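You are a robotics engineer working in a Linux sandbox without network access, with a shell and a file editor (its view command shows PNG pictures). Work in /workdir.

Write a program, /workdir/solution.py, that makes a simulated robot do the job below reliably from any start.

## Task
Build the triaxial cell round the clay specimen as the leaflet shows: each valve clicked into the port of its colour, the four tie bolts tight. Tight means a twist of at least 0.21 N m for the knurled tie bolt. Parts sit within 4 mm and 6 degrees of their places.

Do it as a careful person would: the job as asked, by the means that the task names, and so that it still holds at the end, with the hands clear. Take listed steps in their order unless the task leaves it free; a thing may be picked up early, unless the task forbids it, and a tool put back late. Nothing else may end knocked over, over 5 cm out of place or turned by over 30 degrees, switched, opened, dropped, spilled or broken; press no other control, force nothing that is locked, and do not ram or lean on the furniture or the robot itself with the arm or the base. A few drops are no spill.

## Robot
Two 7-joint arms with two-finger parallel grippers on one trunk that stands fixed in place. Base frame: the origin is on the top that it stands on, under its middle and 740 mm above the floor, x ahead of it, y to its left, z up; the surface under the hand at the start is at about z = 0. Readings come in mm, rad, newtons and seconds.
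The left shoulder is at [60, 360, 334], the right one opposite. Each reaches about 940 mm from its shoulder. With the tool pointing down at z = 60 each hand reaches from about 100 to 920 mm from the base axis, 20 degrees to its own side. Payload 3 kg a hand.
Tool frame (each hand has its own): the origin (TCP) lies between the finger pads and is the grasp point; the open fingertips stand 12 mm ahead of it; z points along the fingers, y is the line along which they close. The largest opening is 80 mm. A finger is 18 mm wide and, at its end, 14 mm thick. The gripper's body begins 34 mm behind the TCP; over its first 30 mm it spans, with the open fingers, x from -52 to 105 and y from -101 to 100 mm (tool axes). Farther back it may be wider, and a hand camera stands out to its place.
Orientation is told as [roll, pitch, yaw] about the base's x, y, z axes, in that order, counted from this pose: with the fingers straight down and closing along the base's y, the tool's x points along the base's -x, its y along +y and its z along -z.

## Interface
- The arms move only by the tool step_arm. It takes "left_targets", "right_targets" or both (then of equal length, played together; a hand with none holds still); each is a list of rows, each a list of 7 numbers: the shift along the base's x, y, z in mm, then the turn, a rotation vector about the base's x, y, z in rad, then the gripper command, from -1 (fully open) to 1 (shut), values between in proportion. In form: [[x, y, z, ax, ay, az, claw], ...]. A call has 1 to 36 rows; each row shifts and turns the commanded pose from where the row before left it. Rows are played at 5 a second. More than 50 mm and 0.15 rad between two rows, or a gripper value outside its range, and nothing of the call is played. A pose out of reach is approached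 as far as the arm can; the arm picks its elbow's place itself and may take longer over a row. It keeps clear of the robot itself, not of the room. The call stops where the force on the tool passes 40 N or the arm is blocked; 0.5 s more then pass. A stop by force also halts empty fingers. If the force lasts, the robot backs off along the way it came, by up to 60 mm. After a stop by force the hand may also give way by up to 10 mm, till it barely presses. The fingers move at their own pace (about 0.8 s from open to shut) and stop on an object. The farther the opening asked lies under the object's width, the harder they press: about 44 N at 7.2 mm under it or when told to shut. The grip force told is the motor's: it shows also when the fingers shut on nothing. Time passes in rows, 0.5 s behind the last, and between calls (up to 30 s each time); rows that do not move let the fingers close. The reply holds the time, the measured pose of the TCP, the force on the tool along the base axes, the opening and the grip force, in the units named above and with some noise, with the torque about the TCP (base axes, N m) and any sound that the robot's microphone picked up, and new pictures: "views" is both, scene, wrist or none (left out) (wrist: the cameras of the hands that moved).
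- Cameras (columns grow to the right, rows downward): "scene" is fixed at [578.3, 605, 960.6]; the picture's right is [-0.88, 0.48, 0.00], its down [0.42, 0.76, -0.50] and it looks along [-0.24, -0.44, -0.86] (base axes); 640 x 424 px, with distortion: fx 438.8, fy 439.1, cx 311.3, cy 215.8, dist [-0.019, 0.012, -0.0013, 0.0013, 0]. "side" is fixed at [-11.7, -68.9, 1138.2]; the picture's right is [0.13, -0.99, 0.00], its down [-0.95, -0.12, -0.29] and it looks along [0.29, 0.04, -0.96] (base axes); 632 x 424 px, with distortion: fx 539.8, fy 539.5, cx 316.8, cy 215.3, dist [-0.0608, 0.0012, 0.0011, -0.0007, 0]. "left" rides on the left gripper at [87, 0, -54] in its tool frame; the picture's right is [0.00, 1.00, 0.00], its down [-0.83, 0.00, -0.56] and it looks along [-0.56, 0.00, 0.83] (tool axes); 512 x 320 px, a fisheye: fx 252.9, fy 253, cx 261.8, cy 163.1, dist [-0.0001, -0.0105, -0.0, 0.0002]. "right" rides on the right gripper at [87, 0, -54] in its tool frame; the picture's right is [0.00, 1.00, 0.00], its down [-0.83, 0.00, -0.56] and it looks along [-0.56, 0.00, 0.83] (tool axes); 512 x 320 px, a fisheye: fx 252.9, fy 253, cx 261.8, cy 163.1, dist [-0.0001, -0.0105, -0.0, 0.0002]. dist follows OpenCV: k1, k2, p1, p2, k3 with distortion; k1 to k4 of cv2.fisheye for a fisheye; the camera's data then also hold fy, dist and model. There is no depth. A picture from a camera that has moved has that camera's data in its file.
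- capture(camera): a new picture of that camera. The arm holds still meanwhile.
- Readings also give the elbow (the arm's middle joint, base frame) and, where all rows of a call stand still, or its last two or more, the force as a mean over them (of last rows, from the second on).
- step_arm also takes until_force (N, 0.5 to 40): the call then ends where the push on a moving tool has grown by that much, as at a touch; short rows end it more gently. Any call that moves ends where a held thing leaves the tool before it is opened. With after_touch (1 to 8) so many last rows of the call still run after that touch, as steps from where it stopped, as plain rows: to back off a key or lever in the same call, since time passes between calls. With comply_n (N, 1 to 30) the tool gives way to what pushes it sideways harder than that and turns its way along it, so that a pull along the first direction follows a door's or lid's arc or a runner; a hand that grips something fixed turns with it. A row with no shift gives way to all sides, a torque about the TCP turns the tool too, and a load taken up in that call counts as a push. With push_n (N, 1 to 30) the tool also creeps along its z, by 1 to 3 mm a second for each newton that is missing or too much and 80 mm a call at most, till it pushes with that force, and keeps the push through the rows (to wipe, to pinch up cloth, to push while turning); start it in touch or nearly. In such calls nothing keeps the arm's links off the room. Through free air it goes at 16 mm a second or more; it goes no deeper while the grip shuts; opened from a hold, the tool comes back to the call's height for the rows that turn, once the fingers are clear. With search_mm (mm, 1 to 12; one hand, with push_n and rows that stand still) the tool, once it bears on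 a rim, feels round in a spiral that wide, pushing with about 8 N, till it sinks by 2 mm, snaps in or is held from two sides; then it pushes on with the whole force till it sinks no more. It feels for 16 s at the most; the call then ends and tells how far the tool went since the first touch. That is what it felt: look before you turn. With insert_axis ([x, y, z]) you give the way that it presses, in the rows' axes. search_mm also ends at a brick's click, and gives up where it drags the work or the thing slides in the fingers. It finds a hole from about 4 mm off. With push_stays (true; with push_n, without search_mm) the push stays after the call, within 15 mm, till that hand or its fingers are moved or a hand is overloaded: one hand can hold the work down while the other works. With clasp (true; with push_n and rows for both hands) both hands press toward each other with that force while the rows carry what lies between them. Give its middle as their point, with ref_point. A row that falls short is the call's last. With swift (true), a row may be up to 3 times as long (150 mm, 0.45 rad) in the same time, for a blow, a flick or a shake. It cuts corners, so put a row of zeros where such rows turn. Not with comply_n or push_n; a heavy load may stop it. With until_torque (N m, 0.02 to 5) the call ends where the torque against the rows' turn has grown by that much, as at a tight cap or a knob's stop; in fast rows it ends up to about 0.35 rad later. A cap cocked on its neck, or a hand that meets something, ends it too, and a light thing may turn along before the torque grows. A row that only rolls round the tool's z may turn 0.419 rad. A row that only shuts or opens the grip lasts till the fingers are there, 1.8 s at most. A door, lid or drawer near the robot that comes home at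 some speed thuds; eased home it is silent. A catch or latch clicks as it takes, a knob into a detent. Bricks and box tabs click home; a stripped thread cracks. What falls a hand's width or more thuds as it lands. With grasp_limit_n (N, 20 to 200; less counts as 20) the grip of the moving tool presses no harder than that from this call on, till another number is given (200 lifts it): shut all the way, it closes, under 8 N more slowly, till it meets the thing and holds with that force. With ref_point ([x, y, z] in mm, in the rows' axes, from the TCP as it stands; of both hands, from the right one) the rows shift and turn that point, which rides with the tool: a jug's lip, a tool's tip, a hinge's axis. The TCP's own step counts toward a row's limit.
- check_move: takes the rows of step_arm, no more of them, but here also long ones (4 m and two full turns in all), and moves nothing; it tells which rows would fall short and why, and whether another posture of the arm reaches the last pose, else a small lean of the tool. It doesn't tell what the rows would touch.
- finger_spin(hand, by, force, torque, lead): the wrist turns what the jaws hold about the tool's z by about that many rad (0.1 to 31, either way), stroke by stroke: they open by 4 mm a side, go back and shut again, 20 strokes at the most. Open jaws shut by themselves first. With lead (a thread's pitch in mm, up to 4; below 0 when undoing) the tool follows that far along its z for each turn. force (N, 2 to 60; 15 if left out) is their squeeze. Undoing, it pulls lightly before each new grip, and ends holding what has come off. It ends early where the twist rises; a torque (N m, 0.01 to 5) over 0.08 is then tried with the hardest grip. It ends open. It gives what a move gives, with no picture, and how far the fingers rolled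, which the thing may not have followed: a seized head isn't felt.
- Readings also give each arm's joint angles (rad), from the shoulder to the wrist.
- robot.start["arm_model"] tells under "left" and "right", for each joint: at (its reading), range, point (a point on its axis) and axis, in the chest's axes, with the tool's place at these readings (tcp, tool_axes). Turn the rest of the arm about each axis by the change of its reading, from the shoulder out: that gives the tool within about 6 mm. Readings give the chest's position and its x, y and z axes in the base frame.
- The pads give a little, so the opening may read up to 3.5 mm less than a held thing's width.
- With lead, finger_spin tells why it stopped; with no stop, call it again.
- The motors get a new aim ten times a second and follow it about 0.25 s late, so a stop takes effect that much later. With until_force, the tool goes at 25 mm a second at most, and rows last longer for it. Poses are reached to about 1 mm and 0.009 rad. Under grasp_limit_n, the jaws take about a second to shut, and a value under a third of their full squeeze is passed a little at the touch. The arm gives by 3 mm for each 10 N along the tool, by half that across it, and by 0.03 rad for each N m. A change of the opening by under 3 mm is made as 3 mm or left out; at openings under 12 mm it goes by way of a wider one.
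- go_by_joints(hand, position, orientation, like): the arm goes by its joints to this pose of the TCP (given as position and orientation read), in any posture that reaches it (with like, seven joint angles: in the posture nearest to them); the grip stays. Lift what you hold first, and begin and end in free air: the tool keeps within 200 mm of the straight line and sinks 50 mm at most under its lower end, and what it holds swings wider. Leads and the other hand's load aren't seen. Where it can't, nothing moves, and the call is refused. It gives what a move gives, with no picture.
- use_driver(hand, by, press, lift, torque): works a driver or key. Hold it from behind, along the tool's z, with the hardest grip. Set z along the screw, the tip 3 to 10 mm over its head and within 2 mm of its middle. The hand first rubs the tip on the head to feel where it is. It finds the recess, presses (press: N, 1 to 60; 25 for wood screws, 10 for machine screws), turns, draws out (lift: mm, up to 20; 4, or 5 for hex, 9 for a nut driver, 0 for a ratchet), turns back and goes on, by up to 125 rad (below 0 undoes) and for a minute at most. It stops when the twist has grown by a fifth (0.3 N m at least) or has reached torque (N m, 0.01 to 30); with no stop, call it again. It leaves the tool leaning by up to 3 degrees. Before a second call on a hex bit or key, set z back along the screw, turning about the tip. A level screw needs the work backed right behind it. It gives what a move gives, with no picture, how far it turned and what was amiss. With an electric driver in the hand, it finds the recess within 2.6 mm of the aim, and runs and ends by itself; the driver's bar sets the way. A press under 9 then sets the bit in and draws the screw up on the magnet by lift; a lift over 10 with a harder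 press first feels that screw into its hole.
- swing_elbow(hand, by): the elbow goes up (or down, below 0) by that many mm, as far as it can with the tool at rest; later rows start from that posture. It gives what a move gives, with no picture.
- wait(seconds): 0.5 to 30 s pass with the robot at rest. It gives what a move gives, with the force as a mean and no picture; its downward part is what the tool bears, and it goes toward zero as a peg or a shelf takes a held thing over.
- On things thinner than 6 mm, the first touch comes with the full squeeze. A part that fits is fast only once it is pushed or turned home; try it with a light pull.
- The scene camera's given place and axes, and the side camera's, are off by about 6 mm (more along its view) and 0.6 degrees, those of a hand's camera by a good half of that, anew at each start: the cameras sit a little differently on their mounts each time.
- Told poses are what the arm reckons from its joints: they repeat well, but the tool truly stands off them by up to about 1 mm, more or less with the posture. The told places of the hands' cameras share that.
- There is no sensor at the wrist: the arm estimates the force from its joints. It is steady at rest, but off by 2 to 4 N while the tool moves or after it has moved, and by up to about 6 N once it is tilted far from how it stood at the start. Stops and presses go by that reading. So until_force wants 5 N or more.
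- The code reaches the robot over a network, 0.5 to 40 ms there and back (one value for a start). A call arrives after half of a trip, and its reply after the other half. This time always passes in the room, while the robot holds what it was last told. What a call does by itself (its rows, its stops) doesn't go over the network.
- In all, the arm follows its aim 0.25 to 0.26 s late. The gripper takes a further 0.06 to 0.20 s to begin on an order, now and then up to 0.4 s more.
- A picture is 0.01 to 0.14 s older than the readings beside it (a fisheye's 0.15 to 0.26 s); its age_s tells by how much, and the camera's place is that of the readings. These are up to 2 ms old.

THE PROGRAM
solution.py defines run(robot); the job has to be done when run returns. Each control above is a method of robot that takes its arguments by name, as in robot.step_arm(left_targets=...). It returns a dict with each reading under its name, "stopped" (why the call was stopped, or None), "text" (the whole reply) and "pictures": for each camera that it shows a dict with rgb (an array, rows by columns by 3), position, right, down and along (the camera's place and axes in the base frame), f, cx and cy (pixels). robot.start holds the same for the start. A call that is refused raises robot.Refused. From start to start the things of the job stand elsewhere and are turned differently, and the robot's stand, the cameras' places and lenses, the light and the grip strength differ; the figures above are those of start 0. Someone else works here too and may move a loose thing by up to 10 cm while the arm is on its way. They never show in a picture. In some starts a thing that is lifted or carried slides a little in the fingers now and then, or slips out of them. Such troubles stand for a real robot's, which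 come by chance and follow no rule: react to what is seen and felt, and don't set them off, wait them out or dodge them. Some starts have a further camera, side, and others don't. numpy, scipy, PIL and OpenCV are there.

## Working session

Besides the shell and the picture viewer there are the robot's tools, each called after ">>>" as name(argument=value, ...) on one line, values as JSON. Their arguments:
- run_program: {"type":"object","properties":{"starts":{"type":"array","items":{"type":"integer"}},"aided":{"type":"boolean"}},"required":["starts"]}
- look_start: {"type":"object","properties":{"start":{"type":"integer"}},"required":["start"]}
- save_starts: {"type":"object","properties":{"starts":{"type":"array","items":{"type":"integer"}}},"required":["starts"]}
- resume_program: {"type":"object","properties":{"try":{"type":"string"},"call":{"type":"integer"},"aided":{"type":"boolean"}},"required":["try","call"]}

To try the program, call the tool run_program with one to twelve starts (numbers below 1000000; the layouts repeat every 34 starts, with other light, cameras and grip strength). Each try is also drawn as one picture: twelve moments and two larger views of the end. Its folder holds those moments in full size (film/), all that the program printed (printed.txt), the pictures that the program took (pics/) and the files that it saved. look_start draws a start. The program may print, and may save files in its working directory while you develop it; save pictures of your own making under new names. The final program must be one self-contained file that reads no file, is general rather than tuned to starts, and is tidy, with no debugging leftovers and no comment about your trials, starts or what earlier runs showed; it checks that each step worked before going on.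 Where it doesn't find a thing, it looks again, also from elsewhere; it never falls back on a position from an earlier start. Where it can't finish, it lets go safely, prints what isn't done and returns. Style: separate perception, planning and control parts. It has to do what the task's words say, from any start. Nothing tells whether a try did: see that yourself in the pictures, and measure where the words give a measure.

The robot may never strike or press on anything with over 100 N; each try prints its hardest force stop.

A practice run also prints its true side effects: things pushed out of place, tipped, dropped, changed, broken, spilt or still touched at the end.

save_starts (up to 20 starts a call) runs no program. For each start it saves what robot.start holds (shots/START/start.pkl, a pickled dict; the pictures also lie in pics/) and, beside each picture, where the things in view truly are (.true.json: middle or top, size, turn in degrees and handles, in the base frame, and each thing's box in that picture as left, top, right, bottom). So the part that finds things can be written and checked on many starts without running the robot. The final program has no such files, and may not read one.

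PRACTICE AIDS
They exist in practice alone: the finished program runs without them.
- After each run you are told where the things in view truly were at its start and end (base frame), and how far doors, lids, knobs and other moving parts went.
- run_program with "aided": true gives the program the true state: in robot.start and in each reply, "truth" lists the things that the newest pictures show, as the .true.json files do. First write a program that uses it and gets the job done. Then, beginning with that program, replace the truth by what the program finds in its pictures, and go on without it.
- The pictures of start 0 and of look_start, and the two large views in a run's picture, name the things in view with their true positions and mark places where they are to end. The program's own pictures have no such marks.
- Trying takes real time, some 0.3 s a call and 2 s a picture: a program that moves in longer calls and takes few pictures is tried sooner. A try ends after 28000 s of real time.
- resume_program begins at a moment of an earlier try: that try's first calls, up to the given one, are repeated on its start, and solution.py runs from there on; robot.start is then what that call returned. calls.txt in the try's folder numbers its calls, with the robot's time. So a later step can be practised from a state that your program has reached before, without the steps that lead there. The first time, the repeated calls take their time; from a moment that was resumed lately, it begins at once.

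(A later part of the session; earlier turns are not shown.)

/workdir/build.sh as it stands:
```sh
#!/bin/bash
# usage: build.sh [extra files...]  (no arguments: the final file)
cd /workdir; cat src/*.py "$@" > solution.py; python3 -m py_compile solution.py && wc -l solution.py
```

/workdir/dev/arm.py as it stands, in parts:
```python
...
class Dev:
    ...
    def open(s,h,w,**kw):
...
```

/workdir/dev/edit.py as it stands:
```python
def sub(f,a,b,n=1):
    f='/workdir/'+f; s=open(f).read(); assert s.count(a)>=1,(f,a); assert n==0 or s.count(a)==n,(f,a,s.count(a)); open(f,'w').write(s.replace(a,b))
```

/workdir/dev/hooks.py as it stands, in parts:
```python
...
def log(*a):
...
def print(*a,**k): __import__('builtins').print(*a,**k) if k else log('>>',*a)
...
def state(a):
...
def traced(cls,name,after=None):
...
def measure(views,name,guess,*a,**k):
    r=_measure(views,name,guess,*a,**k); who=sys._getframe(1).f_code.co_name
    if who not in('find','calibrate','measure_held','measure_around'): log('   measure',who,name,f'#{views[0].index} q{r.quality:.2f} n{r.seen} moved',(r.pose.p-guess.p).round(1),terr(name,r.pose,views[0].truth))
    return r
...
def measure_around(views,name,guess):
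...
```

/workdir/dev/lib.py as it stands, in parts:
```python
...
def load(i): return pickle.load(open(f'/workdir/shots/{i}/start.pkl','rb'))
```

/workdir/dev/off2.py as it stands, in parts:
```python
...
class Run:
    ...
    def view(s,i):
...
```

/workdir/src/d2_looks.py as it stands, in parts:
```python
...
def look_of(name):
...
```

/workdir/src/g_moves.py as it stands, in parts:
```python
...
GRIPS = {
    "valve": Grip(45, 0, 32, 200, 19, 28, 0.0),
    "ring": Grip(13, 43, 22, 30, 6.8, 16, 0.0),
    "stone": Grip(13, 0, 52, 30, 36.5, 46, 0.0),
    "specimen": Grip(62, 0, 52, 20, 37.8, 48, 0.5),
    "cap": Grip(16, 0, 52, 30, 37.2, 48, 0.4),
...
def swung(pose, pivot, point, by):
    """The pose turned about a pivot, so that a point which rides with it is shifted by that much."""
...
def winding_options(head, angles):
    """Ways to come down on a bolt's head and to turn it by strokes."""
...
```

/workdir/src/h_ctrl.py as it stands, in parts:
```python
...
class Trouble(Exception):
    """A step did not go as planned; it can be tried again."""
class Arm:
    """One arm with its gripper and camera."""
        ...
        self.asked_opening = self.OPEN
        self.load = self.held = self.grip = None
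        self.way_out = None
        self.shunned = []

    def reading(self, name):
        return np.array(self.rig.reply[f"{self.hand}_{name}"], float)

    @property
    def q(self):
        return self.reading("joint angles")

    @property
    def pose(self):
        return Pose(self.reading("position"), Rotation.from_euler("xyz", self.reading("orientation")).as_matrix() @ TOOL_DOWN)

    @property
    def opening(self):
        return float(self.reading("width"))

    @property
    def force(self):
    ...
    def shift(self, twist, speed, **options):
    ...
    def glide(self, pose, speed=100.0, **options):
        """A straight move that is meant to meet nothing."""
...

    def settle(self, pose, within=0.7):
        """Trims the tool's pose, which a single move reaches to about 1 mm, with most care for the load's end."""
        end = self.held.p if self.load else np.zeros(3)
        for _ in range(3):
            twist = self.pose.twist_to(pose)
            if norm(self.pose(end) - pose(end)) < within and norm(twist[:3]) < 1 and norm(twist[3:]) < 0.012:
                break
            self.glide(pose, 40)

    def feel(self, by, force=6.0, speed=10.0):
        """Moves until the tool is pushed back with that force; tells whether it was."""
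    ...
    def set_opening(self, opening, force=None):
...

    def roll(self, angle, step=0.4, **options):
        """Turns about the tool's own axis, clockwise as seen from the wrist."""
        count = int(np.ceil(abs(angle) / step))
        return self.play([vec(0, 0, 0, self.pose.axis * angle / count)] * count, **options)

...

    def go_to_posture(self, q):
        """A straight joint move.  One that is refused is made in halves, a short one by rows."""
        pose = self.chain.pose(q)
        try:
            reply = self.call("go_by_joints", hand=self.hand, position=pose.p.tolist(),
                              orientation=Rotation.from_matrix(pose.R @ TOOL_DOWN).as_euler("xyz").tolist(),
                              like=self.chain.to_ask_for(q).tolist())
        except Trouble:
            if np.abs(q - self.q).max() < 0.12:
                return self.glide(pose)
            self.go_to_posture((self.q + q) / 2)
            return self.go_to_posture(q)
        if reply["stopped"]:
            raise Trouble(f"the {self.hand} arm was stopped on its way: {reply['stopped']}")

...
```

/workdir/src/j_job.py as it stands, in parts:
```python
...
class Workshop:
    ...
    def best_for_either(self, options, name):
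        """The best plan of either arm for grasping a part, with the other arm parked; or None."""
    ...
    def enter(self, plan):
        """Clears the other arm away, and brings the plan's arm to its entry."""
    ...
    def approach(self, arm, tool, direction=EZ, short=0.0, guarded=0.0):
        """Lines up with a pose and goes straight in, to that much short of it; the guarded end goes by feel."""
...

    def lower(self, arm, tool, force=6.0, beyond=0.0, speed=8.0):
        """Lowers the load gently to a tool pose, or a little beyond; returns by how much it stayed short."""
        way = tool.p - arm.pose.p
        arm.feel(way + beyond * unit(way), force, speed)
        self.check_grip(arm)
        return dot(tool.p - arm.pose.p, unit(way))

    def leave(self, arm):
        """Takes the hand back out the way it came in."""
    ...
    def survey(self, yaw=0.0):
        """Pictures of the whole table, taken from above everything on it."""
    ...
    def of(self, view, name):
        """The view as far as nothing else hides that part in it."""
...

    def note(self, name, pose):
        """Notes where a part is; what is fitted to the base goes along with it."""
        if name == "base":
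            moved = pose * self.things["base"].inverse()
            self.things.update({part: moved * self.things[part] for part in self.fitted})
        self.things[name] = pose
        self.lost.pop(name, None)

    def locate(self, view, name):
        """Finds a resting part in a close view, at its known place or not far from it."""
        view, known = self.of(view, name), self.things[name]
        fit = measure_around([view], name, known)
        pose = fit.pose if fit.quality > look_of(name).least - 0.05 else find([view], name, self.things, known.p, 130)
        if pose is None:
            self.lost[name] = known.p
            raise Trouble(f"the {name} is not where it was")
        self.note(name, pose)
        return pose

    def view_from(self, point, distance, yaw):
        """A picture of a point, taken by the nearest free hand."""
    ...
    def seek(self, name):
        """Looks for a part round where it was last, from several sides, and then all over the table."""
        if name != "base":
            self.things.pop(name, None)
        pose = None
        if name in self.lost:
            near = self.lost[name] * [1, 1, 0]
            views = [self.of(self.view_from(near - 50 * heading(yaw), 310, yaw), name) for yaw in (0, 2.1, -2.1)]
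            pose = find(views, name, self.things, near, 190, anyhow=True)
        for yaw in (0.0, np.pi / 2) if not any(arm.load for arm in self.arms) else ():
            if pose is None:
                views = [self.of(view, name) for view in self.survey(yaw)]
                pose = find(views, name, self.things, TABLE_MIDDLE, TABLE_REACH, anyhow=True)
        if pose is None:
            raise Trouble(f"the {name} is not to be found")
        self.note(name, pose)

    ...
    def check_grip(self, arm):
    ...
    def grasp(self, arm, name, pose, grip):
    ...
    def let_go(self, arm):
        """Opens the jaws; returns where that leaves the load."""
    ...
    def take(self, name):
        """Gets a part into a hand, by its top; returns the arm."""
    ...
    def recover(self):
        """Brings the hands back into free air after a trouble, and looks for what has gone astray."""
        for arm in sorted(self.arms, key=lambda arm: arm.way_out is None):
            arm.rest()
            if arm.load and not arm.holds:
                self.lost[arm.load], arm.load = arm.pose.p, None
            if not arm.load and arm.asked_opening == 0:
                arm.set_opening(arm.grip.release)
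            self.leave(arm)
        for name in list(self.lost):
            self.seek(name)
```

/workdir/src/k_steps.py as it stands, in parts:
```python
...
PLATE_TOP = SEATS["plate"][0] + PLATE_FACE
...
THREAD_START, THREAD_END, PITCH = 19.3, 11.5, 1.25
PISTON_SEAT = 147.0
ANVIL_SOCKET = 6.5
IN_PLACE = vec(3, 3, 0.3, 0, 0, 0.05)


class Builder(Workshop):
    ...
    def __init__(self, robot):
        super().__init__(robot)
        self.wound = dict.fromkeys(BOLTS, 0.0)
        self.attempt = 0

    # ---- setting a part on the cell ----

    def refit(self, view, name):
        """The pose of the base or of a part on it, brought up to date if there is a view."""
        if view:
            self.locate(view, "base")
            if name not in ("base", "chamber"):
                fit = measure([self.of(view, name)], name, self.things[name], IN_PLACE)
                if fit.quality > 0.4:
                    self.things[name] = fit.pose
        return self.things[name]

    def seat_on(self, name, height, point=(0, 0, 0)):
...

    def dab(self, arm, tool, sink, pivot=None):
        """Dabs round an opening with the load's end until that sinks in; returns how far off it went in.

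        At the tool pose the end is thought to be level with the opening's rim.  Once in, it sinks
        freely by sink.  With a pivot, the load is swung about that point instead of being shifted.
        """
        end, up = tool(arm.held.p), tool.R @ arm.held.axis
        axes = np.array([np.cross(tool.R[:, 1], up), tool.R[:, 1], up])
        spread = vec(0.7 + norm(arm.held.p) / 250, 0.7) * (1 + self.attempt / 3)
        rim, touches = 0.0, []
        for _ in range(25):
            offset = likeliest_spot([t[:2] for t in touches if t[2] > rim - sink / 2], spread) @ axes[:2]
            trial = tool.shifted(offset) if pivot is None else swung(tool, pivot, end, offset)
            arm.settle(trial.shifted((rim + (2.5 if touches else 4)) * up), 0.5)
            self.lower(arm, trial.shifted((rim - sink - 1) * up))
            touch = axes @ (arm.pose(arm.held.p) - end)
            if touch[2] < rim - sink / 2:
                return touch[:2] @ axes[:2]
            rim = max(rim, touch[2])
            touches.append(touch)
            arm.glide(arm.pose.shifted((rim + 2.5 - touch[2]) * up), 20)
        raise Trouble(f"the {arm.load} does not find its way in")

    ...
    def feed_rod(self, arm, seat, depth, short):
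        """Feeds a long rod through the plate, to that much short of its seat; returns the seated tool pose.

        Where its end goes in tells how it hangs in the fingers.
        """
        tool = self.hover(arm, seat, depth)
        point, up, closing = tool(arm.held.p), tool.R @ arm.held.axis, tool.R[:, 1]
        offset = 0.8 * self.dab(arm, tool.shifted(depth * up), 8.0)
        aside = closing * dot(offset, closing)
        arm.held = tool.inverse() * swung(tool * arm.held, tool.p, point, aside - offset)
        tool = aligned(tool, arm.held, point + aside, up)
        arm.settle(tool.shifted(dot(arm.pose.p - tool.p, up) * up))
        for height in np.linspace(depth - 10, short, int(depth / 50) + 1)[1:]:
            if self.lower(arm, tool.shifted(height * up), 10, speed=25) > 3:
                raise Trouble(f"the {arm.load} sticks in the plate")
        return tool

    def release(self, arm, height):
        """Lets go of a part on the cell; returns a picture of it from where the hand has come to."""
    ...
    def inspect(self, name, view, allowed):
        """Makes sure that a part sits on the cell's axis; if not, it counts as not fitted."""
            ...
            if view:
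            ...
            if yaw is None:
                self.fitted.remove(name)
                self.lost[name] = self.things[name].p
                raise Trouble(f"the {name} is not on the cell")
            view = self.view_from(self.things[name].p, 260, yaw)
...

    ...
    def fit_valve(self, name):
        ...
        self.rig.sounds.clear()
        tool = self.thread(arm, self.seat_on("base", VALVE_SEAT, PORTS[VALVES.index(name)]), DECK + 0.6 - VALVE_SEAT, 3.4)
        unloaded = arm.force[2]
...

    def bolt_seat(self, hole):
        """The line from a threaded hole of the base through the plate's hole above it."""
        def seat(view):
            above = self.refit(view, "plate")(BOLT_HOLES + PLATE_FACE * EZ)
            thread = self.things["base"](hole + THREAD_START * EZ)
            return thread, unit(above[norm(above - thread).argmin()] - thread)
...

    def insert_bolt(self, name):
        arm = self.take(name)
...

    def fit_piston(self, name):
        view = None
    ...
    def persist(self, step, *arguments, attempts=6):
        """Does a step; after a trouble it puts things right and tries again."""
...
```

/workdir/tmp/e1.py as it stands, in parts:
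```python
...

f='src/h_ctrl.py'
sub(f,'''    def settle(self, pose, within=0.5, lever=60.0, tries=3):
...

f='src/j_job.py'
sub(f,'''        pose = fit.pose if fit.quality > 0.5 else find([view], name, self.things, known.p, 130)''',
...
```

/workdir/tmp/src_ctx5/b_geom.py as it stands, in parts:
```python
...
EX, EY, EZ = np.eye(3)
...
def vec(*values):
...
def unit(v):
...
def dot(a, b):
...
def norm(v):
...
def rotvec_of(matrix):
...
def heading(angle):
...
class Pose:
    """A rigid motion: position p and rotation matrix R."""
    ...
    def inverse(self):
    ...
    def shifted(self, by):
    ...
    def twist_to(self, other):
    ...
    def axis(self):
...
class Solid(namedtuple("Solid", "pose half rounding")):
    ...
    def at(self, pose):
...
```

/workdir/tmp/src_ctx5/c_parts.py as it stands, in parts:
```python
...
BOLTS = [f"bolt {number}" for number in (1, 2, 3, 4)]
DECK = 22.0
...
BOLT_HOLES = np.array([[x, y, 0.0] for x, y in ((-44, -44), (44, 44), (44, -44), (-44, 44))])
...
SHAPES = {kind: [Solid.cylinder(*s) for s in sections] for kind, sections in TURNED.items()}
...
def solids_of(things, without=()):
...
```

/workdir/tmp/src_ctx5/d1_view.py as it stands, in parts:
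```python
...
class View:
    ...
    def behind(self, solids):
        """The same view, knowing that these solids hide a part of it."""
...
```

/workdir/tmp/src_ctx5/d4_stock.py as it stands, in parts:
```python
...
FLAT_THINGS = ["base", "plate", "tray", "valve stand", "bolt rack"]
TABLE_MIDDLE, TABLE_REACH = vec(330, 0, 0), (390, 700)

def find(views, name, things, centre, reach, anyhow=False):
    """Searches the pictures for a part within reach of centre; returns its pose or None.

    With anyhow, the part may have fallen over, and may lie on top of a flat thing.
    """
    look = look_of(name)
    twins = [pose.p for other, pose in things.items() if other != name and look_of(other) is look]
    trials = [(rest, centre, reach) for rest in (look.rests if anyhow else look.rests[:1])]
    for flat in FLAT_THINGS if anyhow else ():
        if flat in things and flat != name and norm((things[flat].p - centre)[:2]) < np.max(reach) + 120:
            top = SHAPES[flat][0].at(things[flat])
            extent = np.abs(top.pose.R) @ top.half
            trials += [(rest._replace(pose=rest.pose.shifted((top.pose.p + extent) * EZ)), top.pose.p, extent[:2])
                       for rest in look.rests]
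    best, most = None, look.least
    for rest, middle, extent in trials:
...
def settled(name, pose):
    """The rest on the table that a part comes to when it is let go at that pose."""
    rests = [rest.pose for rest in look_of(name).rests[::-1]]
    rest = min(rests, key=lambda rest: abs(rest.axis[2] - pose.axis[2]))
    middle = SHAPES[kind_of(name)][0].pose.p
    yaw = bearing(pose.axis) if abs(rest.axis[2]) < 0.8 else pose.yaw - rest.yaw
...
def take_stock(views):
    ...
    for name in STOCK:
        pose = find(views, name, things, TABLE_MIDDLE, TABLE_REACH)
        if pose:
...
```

View /workdir/tmp/sheet.jpg

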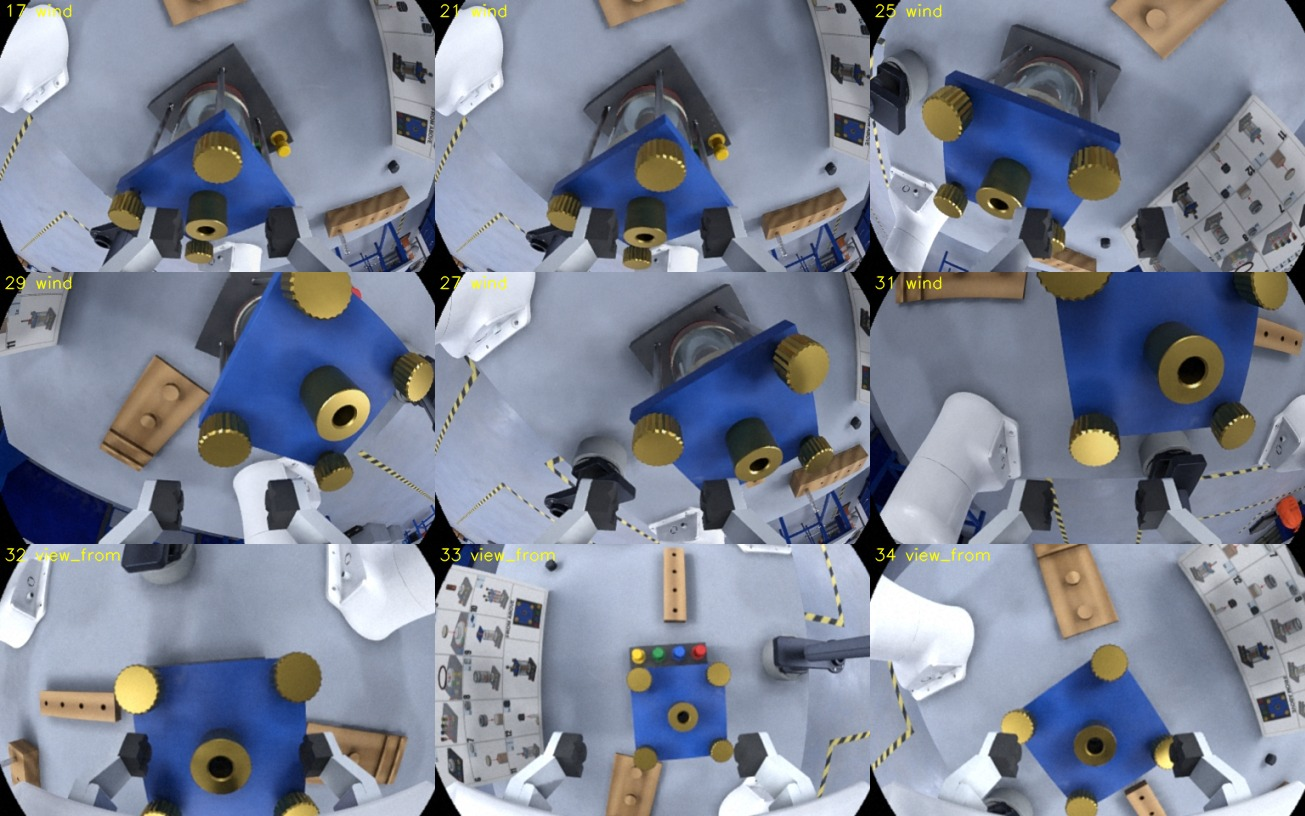

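```bash
cd /workdir/dev && cat lib.py | head -20; cat > t.py <<'EOF'
from off2 import *
r=Run('023_*')
import pickle
sn=pickle.load(open(r.d+'/snaps.pkl','rb'))
print([(s['clock'],s['title']) for s in sn])
for idx in ([16],[17],[18],[19],[20],[21],[22],[23],[24],[25],[26],[27],[28],[29],[30],[31],[32,33,34]):
    V=[r.view(i) for i in idx]; out=[]
    for n in BOLTS:
        T=V[0].things
        best=max((measure([v.behind(solids_of(T,[n])) for v in V],n,Pose(vec(T[n].p[:2],z)),vec(1,1,5,0,0,0),reach=6) for z in (11.5,15,19,22)),key=lambda m:m.quality)
        out.append(f"{best.pose.p[2]:5.1f} q{best.quality:.2f} n{best.seen:3d}")
    print(idx,' | '.join(out))
EOF
python3 t.py
```

```text
import glob,os,pickle
_src=''.join(open(f).read() for f in sorted(glob.glob('/workdir/src/*.py')))
open('/workdir/tmp/joined.py','w').write(_src)
exec(compile(_src,'/workdir/tmp/joined.py','exec'),globals())
np.set_printoptions(precision=2,suppress=True,linewidth=170)
def load(i): return pickle.load(open(f'/workdir/shots/{i}/start.pkl','rb'))
[(739.8, 'insert_bolt bolt 1'), (780.5, 'insert_bolt bolt 2'), (823.9, 'insert_bolt bolt 3'), (872.2, 'insert_bolt bolt 4'), (917.4, 'wind bolt 1 4.8 20 0.4'), (998.1, 'wind bolt 2 4.8 20 0.4'), (1081.1, 'wind bolt 3 4.8 20 0.4'), (1155.7, 'wind bolt 4 4.8 20 0.4'), (1233.9, 'wind bolt 1 8 200 0.12 0.15'), (1249.7, 'wind bolt 2 8 200 0.12 0.15'), (1292.3, 'wind bolt 3 8 200 0.12 0.15'), (1316.8, 'wind bolt 4 8 200 0.12 0.15'), (1346.9, 'wind bolt 1 8 200 0.06 0.3'), (1411.1, 'wind bolt 2 8 200 0.06 0.3'), (1485.0, 'wind bolt 3 8 200 0.06 0.3'), (1520.8, 'wind bolt 4 8 200 0.06 0.3'), (1562.1, 'wind bolt 1 8 200 0.06 0.3'), (1579.8, 'wind bolt 2 8 200 0.06 0.3'), (1620.5, 'wind bolt 3 8 200 0.06 0.3'), (1645.3, 'wind bolt 4 8 200 0.06 0.3')]
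[16]  15.0 q0.69 n 99 |  11.3 q0.74 n 32 |  19.8 q0.83 n 72 |  15.0 q0.65 n 31
[17]  13.1 q0.93 n 22 |  11.2 q0.71 n103 |  19.0 q0.87 n 34 |  19.4 q0.66 n 76
[18]  12.7 q0.84 n 39 |  11.6 q0.76 n 40 |  17.7 q0.79 n 59 |  19.9 q0.79 n 43
[19]  11.5 q0.00 n  0 |  11.0 q0.74 n101 |  13.3 q0.67 n 42 |  18.2 q0.79 n108
[20]  12.9 q0.88 n107 |  11.5 q0.79 n 42 |  11.9 q0.76 n108 |  12.6 q0.78 n 17
[21]  12.6 q0.81 n 27 |  11.7 q0.81 n106 |  19.0 q0.85 n 32 |  14.7 q0.70 n 79
[22]  13.2 q0.79 n 42 |  12.4 q0.73 n 38 |  11.2 q0.69 n 60 |  13.1 q0.80 n 43
[23]  11.5 q0.00 n  0 |  10.6 q0.74 n106 |  15.2 q0.73 n 44 |  12.8 q0.78 n111
[24]  11.5 q0.60 n 63 |  13.8 q0.84 n 40 |  13.5 q0.80 n 43 |  10.7 q0.82 n 37
[25]  11.2 q0.74 n 42 |  16.4 q0.72 n111 |  16.0 q0.90 n 15 |  12.5 q0.70 n113
[26]   9.1 q0.91 n 32 |  14.3 q0.74 n 37 |  10.7 q0.72 n 57 |  13.0 q0.82 n 44
[27]  11.5 q0.00 n  0 |  14.5 q0.80 n105 |  12.1 q0.76 n 44 |  12.6 q0.74 n112
[28]  11.0 q0.72 n106 |  14.4 q0.79 n 42 |  11.3 q0.80 n108 |  14.2 q0.77 n 15
[29]  13.0 q0.75 n 40 |  13.3 q0.75 n 76 |  10.1 q0.80 n 45 |  11.5 q0.71 n 43
[30]  13.3 q0.55 n 42 |  13.0 q0.76 n 38 |  10.2 q0.78 n 59 |  12.3 q0.81 n 44
[31]  11.1 q0.85 n 44 |  17.9 q0.22 n 13 |  12.6 q0.83 n 21 |  14.3 q0.64 n 46
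[32, 33, 34]  10.9 q0.62 n 94 |  12.0 q0.80 n 64 |  11.6 q0.82 n 49 |  10.2 q0.73 n 95
```

```bash
cd /workdir && grep -l finger_spin runs/*/calls.txt; for d in $(grep -l finger_spin runs/*/calls.txt | xargs -n1 dirname); do echo == $d; grep -n -B1 -A1 finger_spin $d/calls.txt | head -20; ls $d; done; grep -h -i "spin\|rolled" runs/*/printed.txt runs/*/log.txt 2>/dev/null | cut -c1-400 | head -40
```

```text
runs/012_start28/calls.txt
runs/013_start28/calls.txt
runs/014_start28/calls.txt
runs/015_start28/calls.txt
== runs/012_start28
179-179 231.5 s capture
180:180 293.6 s finger_spin
181-181 294.6 s wait
182-182 294.6 s capture
183:183 356.1 s finger_spin
184-184 357.1 s wait
185-185 357.1 s capture
186:186 419.2 s finger_spin
187-187 420.2 s wait
188-188 420.2 s capture
189:189 482.8 s finger_spin
190-190 483.9 s wait
191-191 483.9 s capture
192:192 553.8 s finger_spin
193-193 554.8 s wait
T.pkl
calls.txt
film
film.png
log.txt
pics
printed.txt
shots.pkl
solution.py
== runs/013_start28
179-179 232.5 s wait
180:180 237.3 s finger_spin
181:181 251.6 s finger_spin
182:182 266.0 s finger_spin
183:183 288.4 s finger_spin
184:184 311.6 s finger_spin
185:185 334.5 s finger_spin
186:186 361.9 s finger_spin
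calls.txt
film
film.png
log.txt
printed.txt
shots.pkl
solution.py
== runs/014_start28
271-271 348.7 s step_arm
272:272 410.6 s finger_spin
273:273 474.4 s finger_spin
274-274 475.3 s step_arm
--
280-280 480.8 s step_arm
281:281 542.7 s finger_spin
282:282 603.2 s finger_spin
283-283 604.1 s step_arm
--
291-291 611.5 s step_arm
292:292 671.8 s finger_spin
293:293 734.9 s finger_spin
294-294 735.8 s step_arm
--
302-302 744.1 s step_arm
303:303 804.8 s finger_spin
304:304 867.3 s finger_spin
305-305 868.2 s step_arm
T.pkl
calls.txt
film
film.png
log.txt
pics
printed.txt
shots.pkl
solution.py
== runs/015_start28
271-271 348.7 s step_arm
272:272 410.6 s finger_spin
273:273 474.4 s finger_spin
274-274 475.3 s step_arm
--
280-280 480.8 s step_arm
281:281 542.7 s finger_spin
282:282 603.2 s finger_spin
283-283 604.1 s step_arm
--
291-291 611.5 s step_arm
292:292 671.8 s finger_spin
293:293 734.9 s finger_spin
294-294 735.8 s step_arm
--
302-302 744.1 s step_arm
303:303 804.8 s finger_spin
304:304 867.3 s finger_spin
305-305 868.2 s step_arm
--
calls.txt
film
film.png
log.txt
pics
printed.txt
shots.pkl
solution.py
spin p=[211.0, 43.4, 208.7] F=[1.4, -0.7, 1.1] Tz=0.07 w=41.8 g=0.0 stops so far: 1, the hardest at 40 N | fingers rolled: 16.581 | strokes: 6
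      293.6 ['stopped', 'text', 'clock', 'chest position', 'chest axes', 'stops so far', 'fingers rolled', 'strokes', 'truth', 'pictures'] None
spin p=[209.9, 43.3, 206.6] F=[0.8, 0.0, 1.2] Tz=0.03 w=41.8 g=0.1 stops so far: 1, the hardest at 40 N | fingers rolled: 15.708 | strokes: 6
      356.1 ['stopped', 'text', 'clock', 'chest position', 'chest axes', 'stops so far', 'fingers rolled', 'strokes', 'truth', 'pictures'] None
spin p=[210.2, 44.8, 203.3] F=[1.2, -1.6, -0.1] Tz=-0.04 w=41.8 g=0.0 stops so far: 1, the hardest at 40 N | fingers rolled: 15.708 | strokes: 6
      419.2 ['stopped', 'text', 'clock', 'chest position', 'chest axes', 'stops so far', 'fingers rolled', 'strokes', 'truth', 'pictures'] None
spin p=[210.2, 44.7, 198.7] F=[0.3, -0.7, 1.1] Tz=-0.12 w=42.0 g=0.1 stops so far: 1, the hardest at 40 N | fingers rolled: 15.708 | strokes: 6
      482.8 ['stopped', 'text', 'clock', 'chest position', 'chest axes', 'stops so far', 'fingers rolled', 'strokes', 'truth', 'pictures'] None
spin p=[209.3, 44.5, 194.6] F=[0.2, -0.4, -0.3] Tz=-0.03 w=42.2 g=0.0 stops so far: 1, the hardest at 40 N | fingers rolled: 15.097 | strokes: 7 | stopped: the twist at the wrist rose to the torque asked for
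      553.8 ['stopped', 'text', 'clock', 'chest position', 'chest axes', 'stops so far', 'fingers rolled', 'strokes', 'truth', 'pictures'] the twist at the wrist rose to the torque asked for
spin 0.3 t=237.3 p=[209.9, 46.4, 203.0] o=[0.003, -0.01, -0.558] F=[0.4, -0.7, 0.8] M=[0.07, -0.04, 0.03] w=42.0 g=0.1 | fingers rolled: 0.297 | strokes: 1
spin 1 t=251.6 p=[210.2, 46.6, 202.2] o=[-0.005, -0.02, -0.497] F=[-0.7, -0.9, 0.3] M=[0.01, -0.03, -0.07] w=42.0 g=0.1 | fingers rolled: 0.995 | strokes: 2
spin 1 t=266.0 p=[210.8, 46.2, 202.2] o=[-0.01, -0.019, -0.435] F=[0.3, -0.5, 1.3] M=[0.0, -0.04, 0.07] w=42.2 g=0.0 | fingers rolled: 0.995 | strokes: 2
spin 2 t=288.4 p=[210.7, 46.3, 201.9] o=[-0.019, -0.019, -0.326] F=[-0.3, 0.0, 0.8] M=[-0.09, 0.03, -0.06] w=42.0 g=0.1 | fingers rolled: 2.007 | strokes: 3
spin 3 t=311.6 p=[210.6, 46.3, 201.5] o=[-0.026, -0.024, -0.187] F=[0.4, 0.2, 0.5] M=[-0.05, 0.01, -0.08] w=42.0 g=0.0 | fingers rolled: 3.002 | strokes: 3
spin 3 t=334.5 p=[210.7, 46.3, 201.9] o=[-0.031, -0.019, -0.054] F=[1.5, 0.3, 0.3] M=[-0.1, 0.18, -0.07] w=42.2 g=0.1 | fingers rolled: 3.002 | strokes: 3
spin 6 t=361.9 p=[211.0, 46.3, 201.4] o=[-0.033, -0.009, 0.218] F=[0.0, -0.2, 1.0] M=[0.0, 0.01, -0.06] w=42.2 g=0.1 | fingers rolled: 6.004 | strokes: 3
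spin t=410.6 p=[210.6, 46.4, 199.9] o=[-0.011, 0.007, -0.473] F=[1.0, -0.6, 0.9] M=[0.03, -0.07, 0.07] w=44.0 g=0.0 | fingers rolled: 15.708 | strokes: 6
spin t=474.4 p=[210.4, 46.9, 195.3] o=[-0.002, 0.007, -0.471] F=[0.5, -0.3, 0.7] M=[0.03, -0.02, -0.05] w=44.0 g=0.0 | fingers rolled: 15.708 | strokes: 6
spin t=542.7 p=[291.6, 140.8, 199.8] o=[0.005, -0.002, -0.518] F=[1.2, -0.3, 0.7] M=[-0.01, 0.09, 0.0] w=43.8 g=0.1 | fingers rolled: 15.708 | strokes: 6
spin t=603.2 p=[291.5, 141.0, 195.9] o=[0.002, 0.014, -0.515] F=[0.5, -0.1, 0.7] M=[0.05, 0.13, 0.02] w=43.8 g=0.0 | fingers rolled: 15.708 | strokes: 6
spin t=671.8 p=[297.6, 52.9, 200.1] o=[-0.002, -0.017, -0.264] F=[1.1, 0.2, 0.4] M=[-0.03, 0.13, -0.08] w=44.0 g=0.1 | fingers rolled: 15.708 | strokes: 6
spin t=734.9 p=[298.6, 52.6, 196.5] o=[-0.01, -0.016, -0.274] F=[0.6, -1.3, -0.3] M=[0.05, 0.03, -0.01] w=44.0 g=0.1 | fingers rolled: 15.708 | strokes: 6
spin t=804.8 p=[203.4, 134.6, 200.8] o=[0.007, 0.011, -0.26] F=[0.4, -1.2, 0.6] M=[0.11, -0.07, -0.02] w=42.0 g=0.0 | fingers rolled: 15.708 | strokes: 6
spin t=867.3 p=[204.7, 134.9, 197.3] o=[0.005, -0.009, -0.258] F=[1.4, -0.1, 0.4] M=[0.03, 0.12, 0.02] w=42.0 g=0.0 | fingers rolled: 15.708 | strokes: 6
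spin t=919.4 p=[209.9, 46.1, 193.0] o=[-0.002, 0.002, 2.405] F=[-0.6, -0.3, -0.4] M=[0.06, -0.05, 0.02] w=44.0 g=0.0 | fingers rolled: 7.243 | strokes: 5 | stopped: the twist at the wrist rose to the torque asked for
spun yaw 2.405 Tz 0.02 F [-0.6, -0.3, -0.4] [([252.0, 69.0, 22.0], 4.0, 0), ([250.0, 93.0, 184.0], -86.0, 1), ([210.0, 46.0, 107.0], -102.0, 0)]  rolled: 7.243 | strokes: 5 | stopped: the twist at the wrist rose to the torque asked for
spin t=975.7 p=[292.0, 140.2, 195.2] o=[0.0, -0.007, 1.293] F=[0.2, -1.1, 1.0] M=[0.07, -0.07, -0.06] w=42.8 g=0.0 | fingers rolled: 4.294 | strokes: 4 | stopped: it turns too hard, or the strokes slip, at about 0.35 N m
spin t=1031.1 p=[290.9, 39.1, 194.6] o=[-0.002, -0.004, 1.903] F=[0.6, -0.2, 0.3] M=[0.09, 0.12, -0.09] w=43.2 g=0.0 | fingers rolled: 5.76 | strokes: 5 | stopped: the twist at the wrist rose to the torque asked for
spun yaw 1.903 Tz -0.09 F [0.6, -0.2, 0.3] [([247.0, 60.0, 22.0], -1.0, 0), ([247.0, 84.0, 184.0], -92.0, 0)] s rolled: 5.76 | strokes: 5 | stopped: the twist at the wrist rose to the torque asked for
spin t=1085.7 p=[204.2, 129.2, 193.6] o=[0.007, 0.0, 0.597] F=[1.4, 0.2, 0.9] M=[-0.06, 0.22, 0.0] w=43.2 g=0.0 | fingers rolled: 5.794 | strokes: 4 | stopped: the twist at the wrist rose to the torque asked for
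spun yaw 0.597 Tz 0.0 F [1.4, 0.2, 0.9] [([247.0, 60.0, 22.0], -1.0, 0), ([247.0, 84.0, 184.0], -92.0, 0), ([204.0, 129.0, 107.0], -69.0, 0)]  rolled: 5.794 | strokes: 4 | stopped: the twist at the wrist rose to the torque asked for
```

```bash
cd /workdir && cat > tmp/e2.py <<'EOF'
import sys; sys.path.insert(0,'/workdir/dev')
from edit import sub
f='src/h_ctrl.py'
sub(f,'''    def settle(self, pose, within=0.7):
        """Trims the tool's pose, which a single move reaches to about 1 mm, with most care for the load's end."""
        end = self.held.p if self.load else np.zeros(3)
        for _ in range(3):
            twist = self.pose.twist_to(pose)
            if norm(self.pose(end) - pose(end)) < within and norm(twist[:3]) < 1 and norm(twist[3:]) < 0.012:
                break
            self.glide(pose, 40)
''','''    def way_to(self, pose, along=0.0):
        """The shift that a point that far up the load, or else the TCP, has to make to get to a tool pose."""
        point = self.held(along * EZ) if self.load else np.zeros(3)
        return pose(point) - self.pose(point)

    def settle(self, pose, within=0.7, along=0.0):
        """Trims the tool's pose, which a single move reaches to about 1 mm."""
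        for _ in range(3):
            way = self.way_to(pose, along)
            if norm(self.pose.twist_to(pose)[3:]) > 0.011:
                self.glide(pose, 40)
            elif norm(way) > within:
                self.glide(self.pose.shifted(way), 40)
''')
sub(f,'''    @property
    def twist(self):
        """The torque against a clockwise turn of the tool."""
        return -dot(self.reading("ft_torque"), self.pose.axis)

''','')
sub(f,'''    def go_to_posture(self, q):''','''    def twist(self, readings=6):
        """The torque against a clockwise turn of the tool, as a mean of some readings."""
        torques = []
        for _ in range(readings):
            self.rest()
            torques.append(-dot(self.reading("ft_torque"), self.pose.axis))
        return np.mean(torques)

    def go_to_posture(self, q):''')

f='src/j_job.py'
sub(f,'''    def lower(self, arm, tool, force=6.0, beyond=0.0, speed=8.0):
        """Lowers the load gently to a tool pose, or a little beyond; returns by how much it stayed short."""
        way = tool.p - arm.pose.p
        arm.feel(way + beyond * unit(way), force, speed)
        self.check_grip(arm)
        return dot(tool.p - arm.pose.p, unit(way))
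''','''    def lower(self, arm, tool, force=6.0, beyond=0.0, speed=8.0, along=0.0):
        """Lowers the load gently to a tool pose, or a little beyond; returns by how much it stayed short."""
        arm.feel(arm.way_to(tool, along) - beyond * EZ, force, speed)
        self.check_grip(arm)
        return arm.pose.p[2] - tool.p[2]
''')
sub(f,'''        """Notes where a part is; what is fitted to the base goes along with it."""
        if name == "base":
            moved = pose * self.things["base"].inverse()
            self.things.update({part: moved * self.things[part] for part in self.fitted})
''','''        """Notes where a part is; the rest of the cell goes along with its landmark."""
        if name == self.landmark:
            moved = pose * self.things[name].inverse()
            self.things.update({part: moved * self.things[part] for part in ["base"] + self.fitted})
''')
sub(f,'''    def note(self, name, pose):''','''    @property
    def landmark(self):
        """The part by which the cell is found: the base, until the plate hides it."""
        return "plate" if "plate" in self.fitted else "base"

    def note(self, name, pose):''')
sub(f,'''        pose = fit.pose if fit.quality > look_of(name).least - 0.05 else find([view], name, self.things, known.p, 130)
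        if pose is None:
            self.lost[name] = known.p
''','''        pose = fit.pose
        if fit.quality < look_of(name).least - 0.05:
            pose = find([view], name, self.things, [(resting_as(name, known), known.p, 130)])
        if pose is None:
            self.lost[name] = known
''')
sub(f,'''        if name != "base":
            self.things.pop(name, None)
        pose = None
        if name in self.lost:
            near = self.lost[name] * [1, 1, 0]
            views = [self.of(self.view_from(near - 50 * heading(yaw), 310, yaw), name) for yaw in (0, 2.1, -2.1)]
            pose = find(views, name, self.things, near, 190, anyhow=True)
        for yaw in (0.0, np.pi / 2) if not any(arm.load for arm in self.arms) else ():
            if pose is None:
                views = [self.of(view, name) for view in self.survey(yaw)]
                pose = find(views, name, self.things, TABLE_MIDDLE, TABLE_REACH, anyhow=True)
''','''        last, pose = self.lost.get(name), None

        def found_in(views, centre, reach):
            trials = [(resting_as(name, last), last.p, 130)] if last else []
            if name != self.landmark:
                trials += hiding_places(name, self.things, centre, reach)
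            return find([self.of(view, name) for view in views], name, self.things, trials)

        if name != self.landmark:
            self.things.pop(name, None)
        if last:
            pose = found_in([self.view_from(last.p - 50 * heading(yaw), 310, yaw) for yaw in (0, 2.1, -2.1)], last.p, 190)
        for yaw in (0.0, np.pi / 2) if not any(arm.load for arm in self.arms) else ():
            pose = pose or found_in(self.survey(yaw), TABLE_MIDDLE, TABLE_REACH)
''')
sub(f,'''                self.lost[arm.load], arm.load = arm.pose.p, None''','''                self.lost[arm.load], arm.load = settled(arm.load, arm.pose * arm.held), None''')

f='src/d4_stock.py'
sub(f,'''def find(views, name, things, centre, reach, anyhow=False):
    """Searches the pictures for a part within reach of centre; returns its pose or None.

    With anyhow, the part may have fallen over, and may lie on top of a flat thing.
    """
    look = look_of(name)
    twins = [pose.p for other, pose in things.items() if other != name and look_of(other) is look]
    trials = [(rest, centre, reach) for rest in (look.rests if anyhow else look.rests[:1])]
    for flat in FLAT_THINGS if anyhow else ():
        if flat in things and flat != name and norm((things[flat].p - centre)[:2]) < np.max(reach) + 120:
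            top = SHAPES[flat][0].at(things[flat])
            extent = np.abs(top.pose.R) @ top.half
            trials += [(rest._replace(pose=rest.pose.shifted((top.pose.p + extent) * EZ)), top.pose.p, extent[:2])
                       for rest in look.rests]
''','''def nearest_rest(name, pose):
    """The way of resting that is most like that pose."""
    return min(look_of(name).rests[::-1], key=lambda rest: abs(rest.pose.axis[2] - pose.axis[2]))


def resting_as(name, pose):
    """The way of resting that is most like that pose, at its height."""
    rest = nearest_rest(name, pose)
    return rest._replace(pose=Pose(vec(rest.pose.p[:2], pose.p[2]), rest.pose.R))


def hiding_places(name, things, centre, reach):
    """Trials for a part that may have fallen over, and may lie on top of a flat thing."""
    rests = look_of(name).rests
    trials = [(rest, centre, reach) for rest in rests]
    for flat in FLAT_THINGS:
        if flat in things and flat != name and norm((things[flat].p - centre)[:2]) < np.max(reach) + 120:
            top = SHAPES[flat][0].at(things[flat])
            extent = np.abs(top.pose.R) @ top.half
            trials += [(rest._replace(pose=rest.pose.shifted((top.pose.p + extent) * EZ)), top.pose.p, extent[:2])
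                       for rest in rests]
    return trials


def find(views, name, things, trials):
    """Searches the pictures for a part by trials (rest, centre, reach); returns its pose or None."""
    look = look_of(name)
    twins = [pose.p for other, pose in things.items() if other != name and look_of(other) is look]
''')
sub(f,'''    rests = [rest.pose for rest in look_of(name).rests[::-1]]
    rest = min(rests, key=lambda rest: abs(rest.axis[2] - pose.axis[2]))
''','''    rest = nearest_rest(name, pose).pose
''')
sub(f,'''find(views, name, things, TABLE_MIDDLE, TABLE_REACH)''','''find(views, name, things, [(look_of(name).rests[0], TABLE_MIDDLE, TABLE_REACH)])''')

f='src/k_steps.py'
sub(f,'''    def refit(self, view, name):
        """The pose of the base or of a part on it, brought up to date if there is a view."""
        if view:
            self.locate(view, "base")
            if name not in ("base", "chamber"):
                fit = measure([self.of(view, name)], name, self.things[name], IN_PLACE)
                if fit.quality > 0.4:
                    self.things[name] = fit.pose
        return self.things[name]
''','''    def refit(self, view, name):
        """The pose of a part of the cell, brought up to date if there is a view."""
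        if view:
            self.locate(view, self.landmark)
            if self.landmark == "plate":
                base = measure([self.of(view, "base")], "base", self.things["base"], vec(1, 1, 0, 0, 0, 0.01), reach=3)
                if base.quality > 0.7 and base.seen > 60:
                    self.things["base"] = base.pose
        return self.things[name]
''')
sub(f,'''IN_PLACE = vec(3, 3, 0.3, 0, 0, 0.05)
''','')
sub(f,'''    def dab(self, arm, tool, sink, pivot=None):''','''    def dab(self, arm, tool, sink, pivot=0.0):''')
sub(f,'''        freely by sink.  With a pivot, the load is swung about that point instead of being shifted.''','''        freely by sink.  With a pivot, the load is not shifted but swung about a point that far up it.''')
sub(f,'''        rim, touches = 0.0, []
''','''        rim, touches = -0.5, []
''')
sub(f,'''            trial = tool.shifted(offset) if pivot is None else swung(tool, pivot, end, offset)
            arm.settle(trial.shifted((rim + (2.5 if touches else 4)) * up), 0.5)
            self.lower(arm, trial.shifted((rim - sink - 1) * up))
''','''            trial = swung(tool, end + pivot * up, end, offset) if pivot else tool.shifted(offset)
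            above = trial.shifted((rim + (3 if touches else 4.5)) * up)
            if pivot:
                arm.glide(above, 40)
            arm.settle(above, 0.5, pivot)
            self.lower(arm, trial.shifted((rim - sink - 1) * up), along=pivot)
''')
sub(f,'''(rim + 2.5 - touch[2])''','''(rim + 3 - touch[2])''')
sub(f,'''            if self.lower(arm, tool.shifted(height * up), 10, speed=25) > 3:''','''            if self.lower(arm, tool.shifted(height * up), 10, speed=25, along=depth - height) > 3:''')
sub(f,'''            if view:
                self.locate(view, "base")
                fit = measure_around([self.of(view, name)], name, self.things[name])
''','''            if view:
                if name != "plate":
                    self.refit(view, name)
                fit = measure_around([self.of(view, name)], name, self.things[name])
''')
sub(f,'''                self.fitted.remove(name)
                self.lost[name] = self.things[name].p
''','''                self.fitted.remove(name)
                self.lost[name] = self.things[name]
''')
sub(f,'VALVE_SEAT, 3.4)','VALVE_SEAT, 2.9)')
s=open('/workdir/'+f).read()
a=s.index('    def insert_bolt'); b=s.index('    def fit_piston')
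s=s[:a]+'''    def find_thread(self, arm, tool):
        """Feels for the base's hole with a bolt that runs through the plate, near its seated tool pose."""
        lead_in = DECK - THREAD_START
        self.dab(arm, tool.shifted(lead_in * tool.R @ arm.held.axis), lead_in - 0.3, PLATE_TOP - 5 - DECK)

    def insert_bolt(self, name):
        arm = self.take(name)
        self.find_thread(arm, self.feed_rod(arm, self.bolt_seat(name), PLATE_TOP - THREAD_START, 8))
        self.release(arm, THREAD_START)

    def head_of(self, name, view=None):
        """Where a bolt in the cell is to be gripped."""
        foot, up = self.bolt_seat(name)(view)
        return vec((foot + up * (PLATE_TOP - THREAD_START))[:2], self.things[name].p[2] + GRIPS["bolt"].height)

    def strokes(self, name, angles, force):
        """Grips a bolt's head again and again; yields the arm and the angle that it may turn by each time."""
        grip, head = GRIPS["bolt"], self.head_of(name)
        plan = self.best_for_either(winding_options(head, angles), name)
        if plan is None:
            raise Trouble(f"no hand has room to turn the {name}")
        arm = self.enter(plan)
        tool = plan.option.way[-2].shifted(self.head_of(name, self.rig.look(arm)) - head)
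        self.approach(arm, tool, guarded=22)
        while True:
            self.grasp(arm, name, Pose(tool.p - grip.height * EZ), grip._replace(force=force))
            arm.load = None
            yield arm, plan.option.note.angle
            arm.set_opening(grip.release)
            bolt = self.things[name]
            sunk = (max(THREAD_START - PITCH * self.wound[name] / (2 * np.pi), THREAD_END) - bolt.p[2]) * EZ
            tool, self.things[name] = tool.shifted(sunk), bolt.shifted(sunk)
            arm.roll(-((tool.yaw - arm.pose.yaw + 0.3) % (2 * np.pi) - 0.3))
            arm.settle(tool)

    def take_hand_off(self, arm):
        arm.set_opening(arm.grip.release)
        self.leave(arm)

    def run_down(self, name):
        """Starts a bolt in its thread, which a light pull proves, and screws it nearly home."""
        idle = 0.0
        for arm, stroke in self.strokes(name, (4.4, 3.2, 2.0), 20):
            stroke = min(stroke, FREE_RUN - self.wound[name])
            arm.shift(vec(0, 0, -0.7 if self.wound[name] else -1.5, 0, 0, 0), 10)
            if arm.roll(stroke):
                raise Trouble(f"the {name} does not turn")
            arm.log_state()
            if self.wound[name] or arm.is_held_down():
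                self.wound[name] += stroke
            else:
                idle += stroke
            if self.wound[name] > FREE_RUN - 0.3:
                return self.take_hand_off(arm)
            if idle > 4 * np.pi:
                arm.load = name
                self.find_thread(arm, arm.pose.shifted(-2.5 * EZ if self.attempt else 0))
                self.let_go(arm)
                raise Trouble(f"the {name} has not caught its thread")

    def draw_tight(self, name):
        """Turns a bolt until it holds against a good twist; returns the angle that it took."""
        before, free, twist = self.wound[name], None, 0.0
        for arm, stroke in self.strokes(name, (3.2, 2.0) if name not in self.snug else (2.0,), 200):
            free = arm.twist() if free is None else free
            start, turned = arm.pose.yaw, 0.0
            while turned < stroke - 0.5:
                if arm.roll(stroke - 0.2 - turned, 0.1, until_torque=0.3):
                    arm.roll(0.2, 0.1)
                last, twist = twist, arm.twist() - free
                turned = (start - arm.pose.yaw + 0.3) % (2 * np.pi) - 0.3
                arm.log_state(twist, turned)
                if twist > TIGHT + 0.07 or min(last, twist) > TIGHT:
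                    self.wound[name] += turned
                    self.snug.add(name)
                    self.take_hand_off(arm)
                    return self.wound[name] - before
            self.wound[name] += turned
            if self.wound[name] - before > 6 * np.pi:
                raise Trouble(f"the {name} does not get tight")

    def tighten(self):
        """Runs the bolts down and draws them tight crosswise, round by round, until none gives any more."""
        for name in BOLTS:
            self.persist(self.run_down, name)
        for _ in range(4):
            if max([self.persist(self.draw_tight, name) for name in BOLTS]) < 0.7:
                break

'''+s[b:]
s=s.replace('''    def bolt_seat(self, hole):
        """The line from a threaded hole of the base through the plate's hole above it."""
''','''    def bolt_seat(self, name):
        """The line from a bolt's threaded hole in the base through the plate's hole above it."""
''').replace('self.things["base"](hole + THREAD_START * EZ)','self.things["base"](BOLT_HOLES[BOLTS.index(name)] + THREAD_START * EZ)')
s=s.replace('''PISTON_SEAT''','''FREE_RUN = 5.2 * 2 * np.pi
TIGHT = 0.21
PISTON_SEAT''',1).replace('''        self.attempt = 0

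''','''        self.snug = set()
        self.attempt = 0

''',1)
open('/workdir/'+f,'w').write(s)
sub('src/h_ctrl.py','''    def roll(self, angle''','''    def is_held_down(self):
        """Tells by a light pull whether the thing in the jaws is fast; puts it down again if it is not."""
        height = self.pose.p[2]
        fast = self.feel(5 * EZ, 6) and self.pose.p[2] - height < 2.5
        if not fast:
            self.feel(-7 * EZ)
        return fast

    def roll(self, angle''')
EOF
python3 tmp/e2.py
cat > tmp/x.py <<'EOF'
traced(Workshop,'calibrate',lambda s,f,arm:f"{arm.hand} q{f.quality:.2f} {f.pose.p} {np.degrees(f.pose.yaw):.2f} {arm.eye.correction.p} {np.degrees(rotvec_of(arm.eye.correction.R))}")
traced(Workshop,'best_for_either',lambda s,p,o,n: (n,p and f"{p.hand} cost {p.cost:.1f} own {p.option.cost:.1f}"))
for n in('fit_valve','set_aside','stack','hand_over','insert_bolt','run_down','draw_tight','fit_piston','fit_anvil','seek','recover'): traced(Builder,n)
traced(Builder,'draw_tight',lambda s,r,*a,**k:f'angle {r:.2f} total turns {s.wound[a[0]]/2/np.pi:.2f}')
traced(Builder,'lower',lambda s,r,arm,tool,*a,**k:f'short {r:.1f} end off {(arm.pose(arm.held.p)-tool(arm.held.p)).round(1)} end {arm.pose(arm.held.p).round(1)}')
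traced(Builder,'dab',lambda s,r,*a,**k:f'in at {r}')
traced(Arm,'is_held_down',lambda s,r:r)
Arm.log_state=lambda a,*x: log('    state',state(a),np.round(x,2),[(t['centre'],t['yaw']) for t in a.rig.reply.get('truth') or [] if t['name'].startswith('knur')] or '')
EOF
python3 - <<'EOF'
import sys; sys.path.insert(0,'/workdir/dev')
from edit import sub
sub('dev/hooks.py','''for n in('fit_valve','set_aside','stack','hand_over','insert_bolt','wind\'''','''for n in('XX\'''',0) if "'wind'" in open('/workdir/dev/hooks.py').read() else None
sub('dev/hooks.py',"('find','calibrate','measure_held','measure_around')","('find','calibrate','measure_held','measure_around')")
EOF
echo "resume('023_start28',917.4,'tightening')" > tmp/r.py; grep -n " 917.4 " runs/023_start28/calls.txt; ./build.sh dev/hooks.py tmp/x.py tmp/r.py; python3 -c "import solution"; rm -f log.txt
```

```text
706:706 917.4 s wait
707:707 917.4 s capture
2488 solution.py
```

```bash
cd /workdir && python3 - <<'EOF'
import sys; sys.path.insert(0,'/workdir/dev')
from edit import sub
sub('src/k_steps.py','arm.pose.shifted(-2.5 * EZ if self.attempt else 0)','arm.pose.shifted((THREAD_START - DECK) * EZ)')
EOF
./build.sh dev/hooks.py tmp/x.py tmp/r.py; python3 -m pyflakes solution.py 2>/dev/null | grep -i undefined | head
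```

```text
2488 solution.py
```

>>> resume_program(try="023_start28", call=707, aided=true)

```text
start 28: the program ran to its end; ended at 6956 s after 5725 calls; force stops 1, the hardest at 40 N; side effects: wj bolt2 is still touched; picture: runs/024_start28/film.png
truly, at the start (base frame, mm): cell base middle [253.0, 69.0, 22.0], turned 4.0 degrees; porous stone middle [336.0, 312.0, 20.0], turned -101.0 degrees; porous stone middle [322.0, 243.0, 20.0], turned -101.0 degrees; clay specimen middle [410.0, 130.0, 38.0], turned 143.0 degrees; specimen top cap middle [446.0, 53.0, 11.0], turned -131.0 degrees; seal ring middle [354.0, 405.0, 20.0], turned -101.0 degrees; clear chamber middle [519.0, 383.0, 70.0], turned 89.0 degrees; top plate middle [448.0, -67.0, 23.0], turned -93.0 degrees; loading piston middle [363.0, -325.0, 64.0], turned -105.0 degrees; piston anvil middle [540.0, -227.0, 11.0], turned -155.0 degrees; red valve middle [152.0, -191.0, 9.0], turned -177.0 degrees; blue valve middle [205.0, -203.0, 9.0], turned -11.0 degrees; green valve middle [491.0, -168.0, 9.0], turned -29.0 degrees; yellow valve middle [472.0, -237.0, 9.0], turned -16.0 degrees; knurled tie bolt middle [411.0, -338.0, 102.0], turned -105.0 degrees; knurled tie bolt middle [460.0, -351.0, 102.0], turned -105.0 degrees
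truly, at the end (base frame, mm): cell base middle [239.0, 81.0, 22.0], turned 9.0 degrees; seal ring middle [235.0, 105.0, 24.0], turned -111.0 degrees; clear chamber middle [235.0, 105.0, 97.0], turned 64.0 degrees; top plate middle [235.0, 105.0, 184.0], turned -82.0 degrees; loading piston middle [363.0, -325.0, 64.0], turned -105.0 degrees; piston anvil middle [540.0, -227.0, 11.0], turned -155.0 degrees; red valve middle [193.0, 5.0, 35.0], turned -161.0 degrees; blue valve middle [230.0, 11.0, 35.0], turned 169.0 degrees; green valve middle [268.0, 17.0, 35.0], turned 169.0 degrees; yellow valve middle [305.0, 23.0, 35.0], turned -167.0 degrees; knurled tie bolt middle [198.0, 55.0, 107.0], turned -108.0 degrees; knurled tie bolt middle [285.0, 68.0, 107.0], turned -101.0 degrees; knurled tie bolt middle [272.0, 155.0, 107.0], turned -43.0 degrees; knurled tie bolt middle [185.0, 142.0, 107.0], turned -65.0 degrees; parts board middle [340.0, 334.0, 9.0], turned -101.0 degrees; valve stand middle [245.0, -155.0, 11.0], turned -90.0 degrees
```

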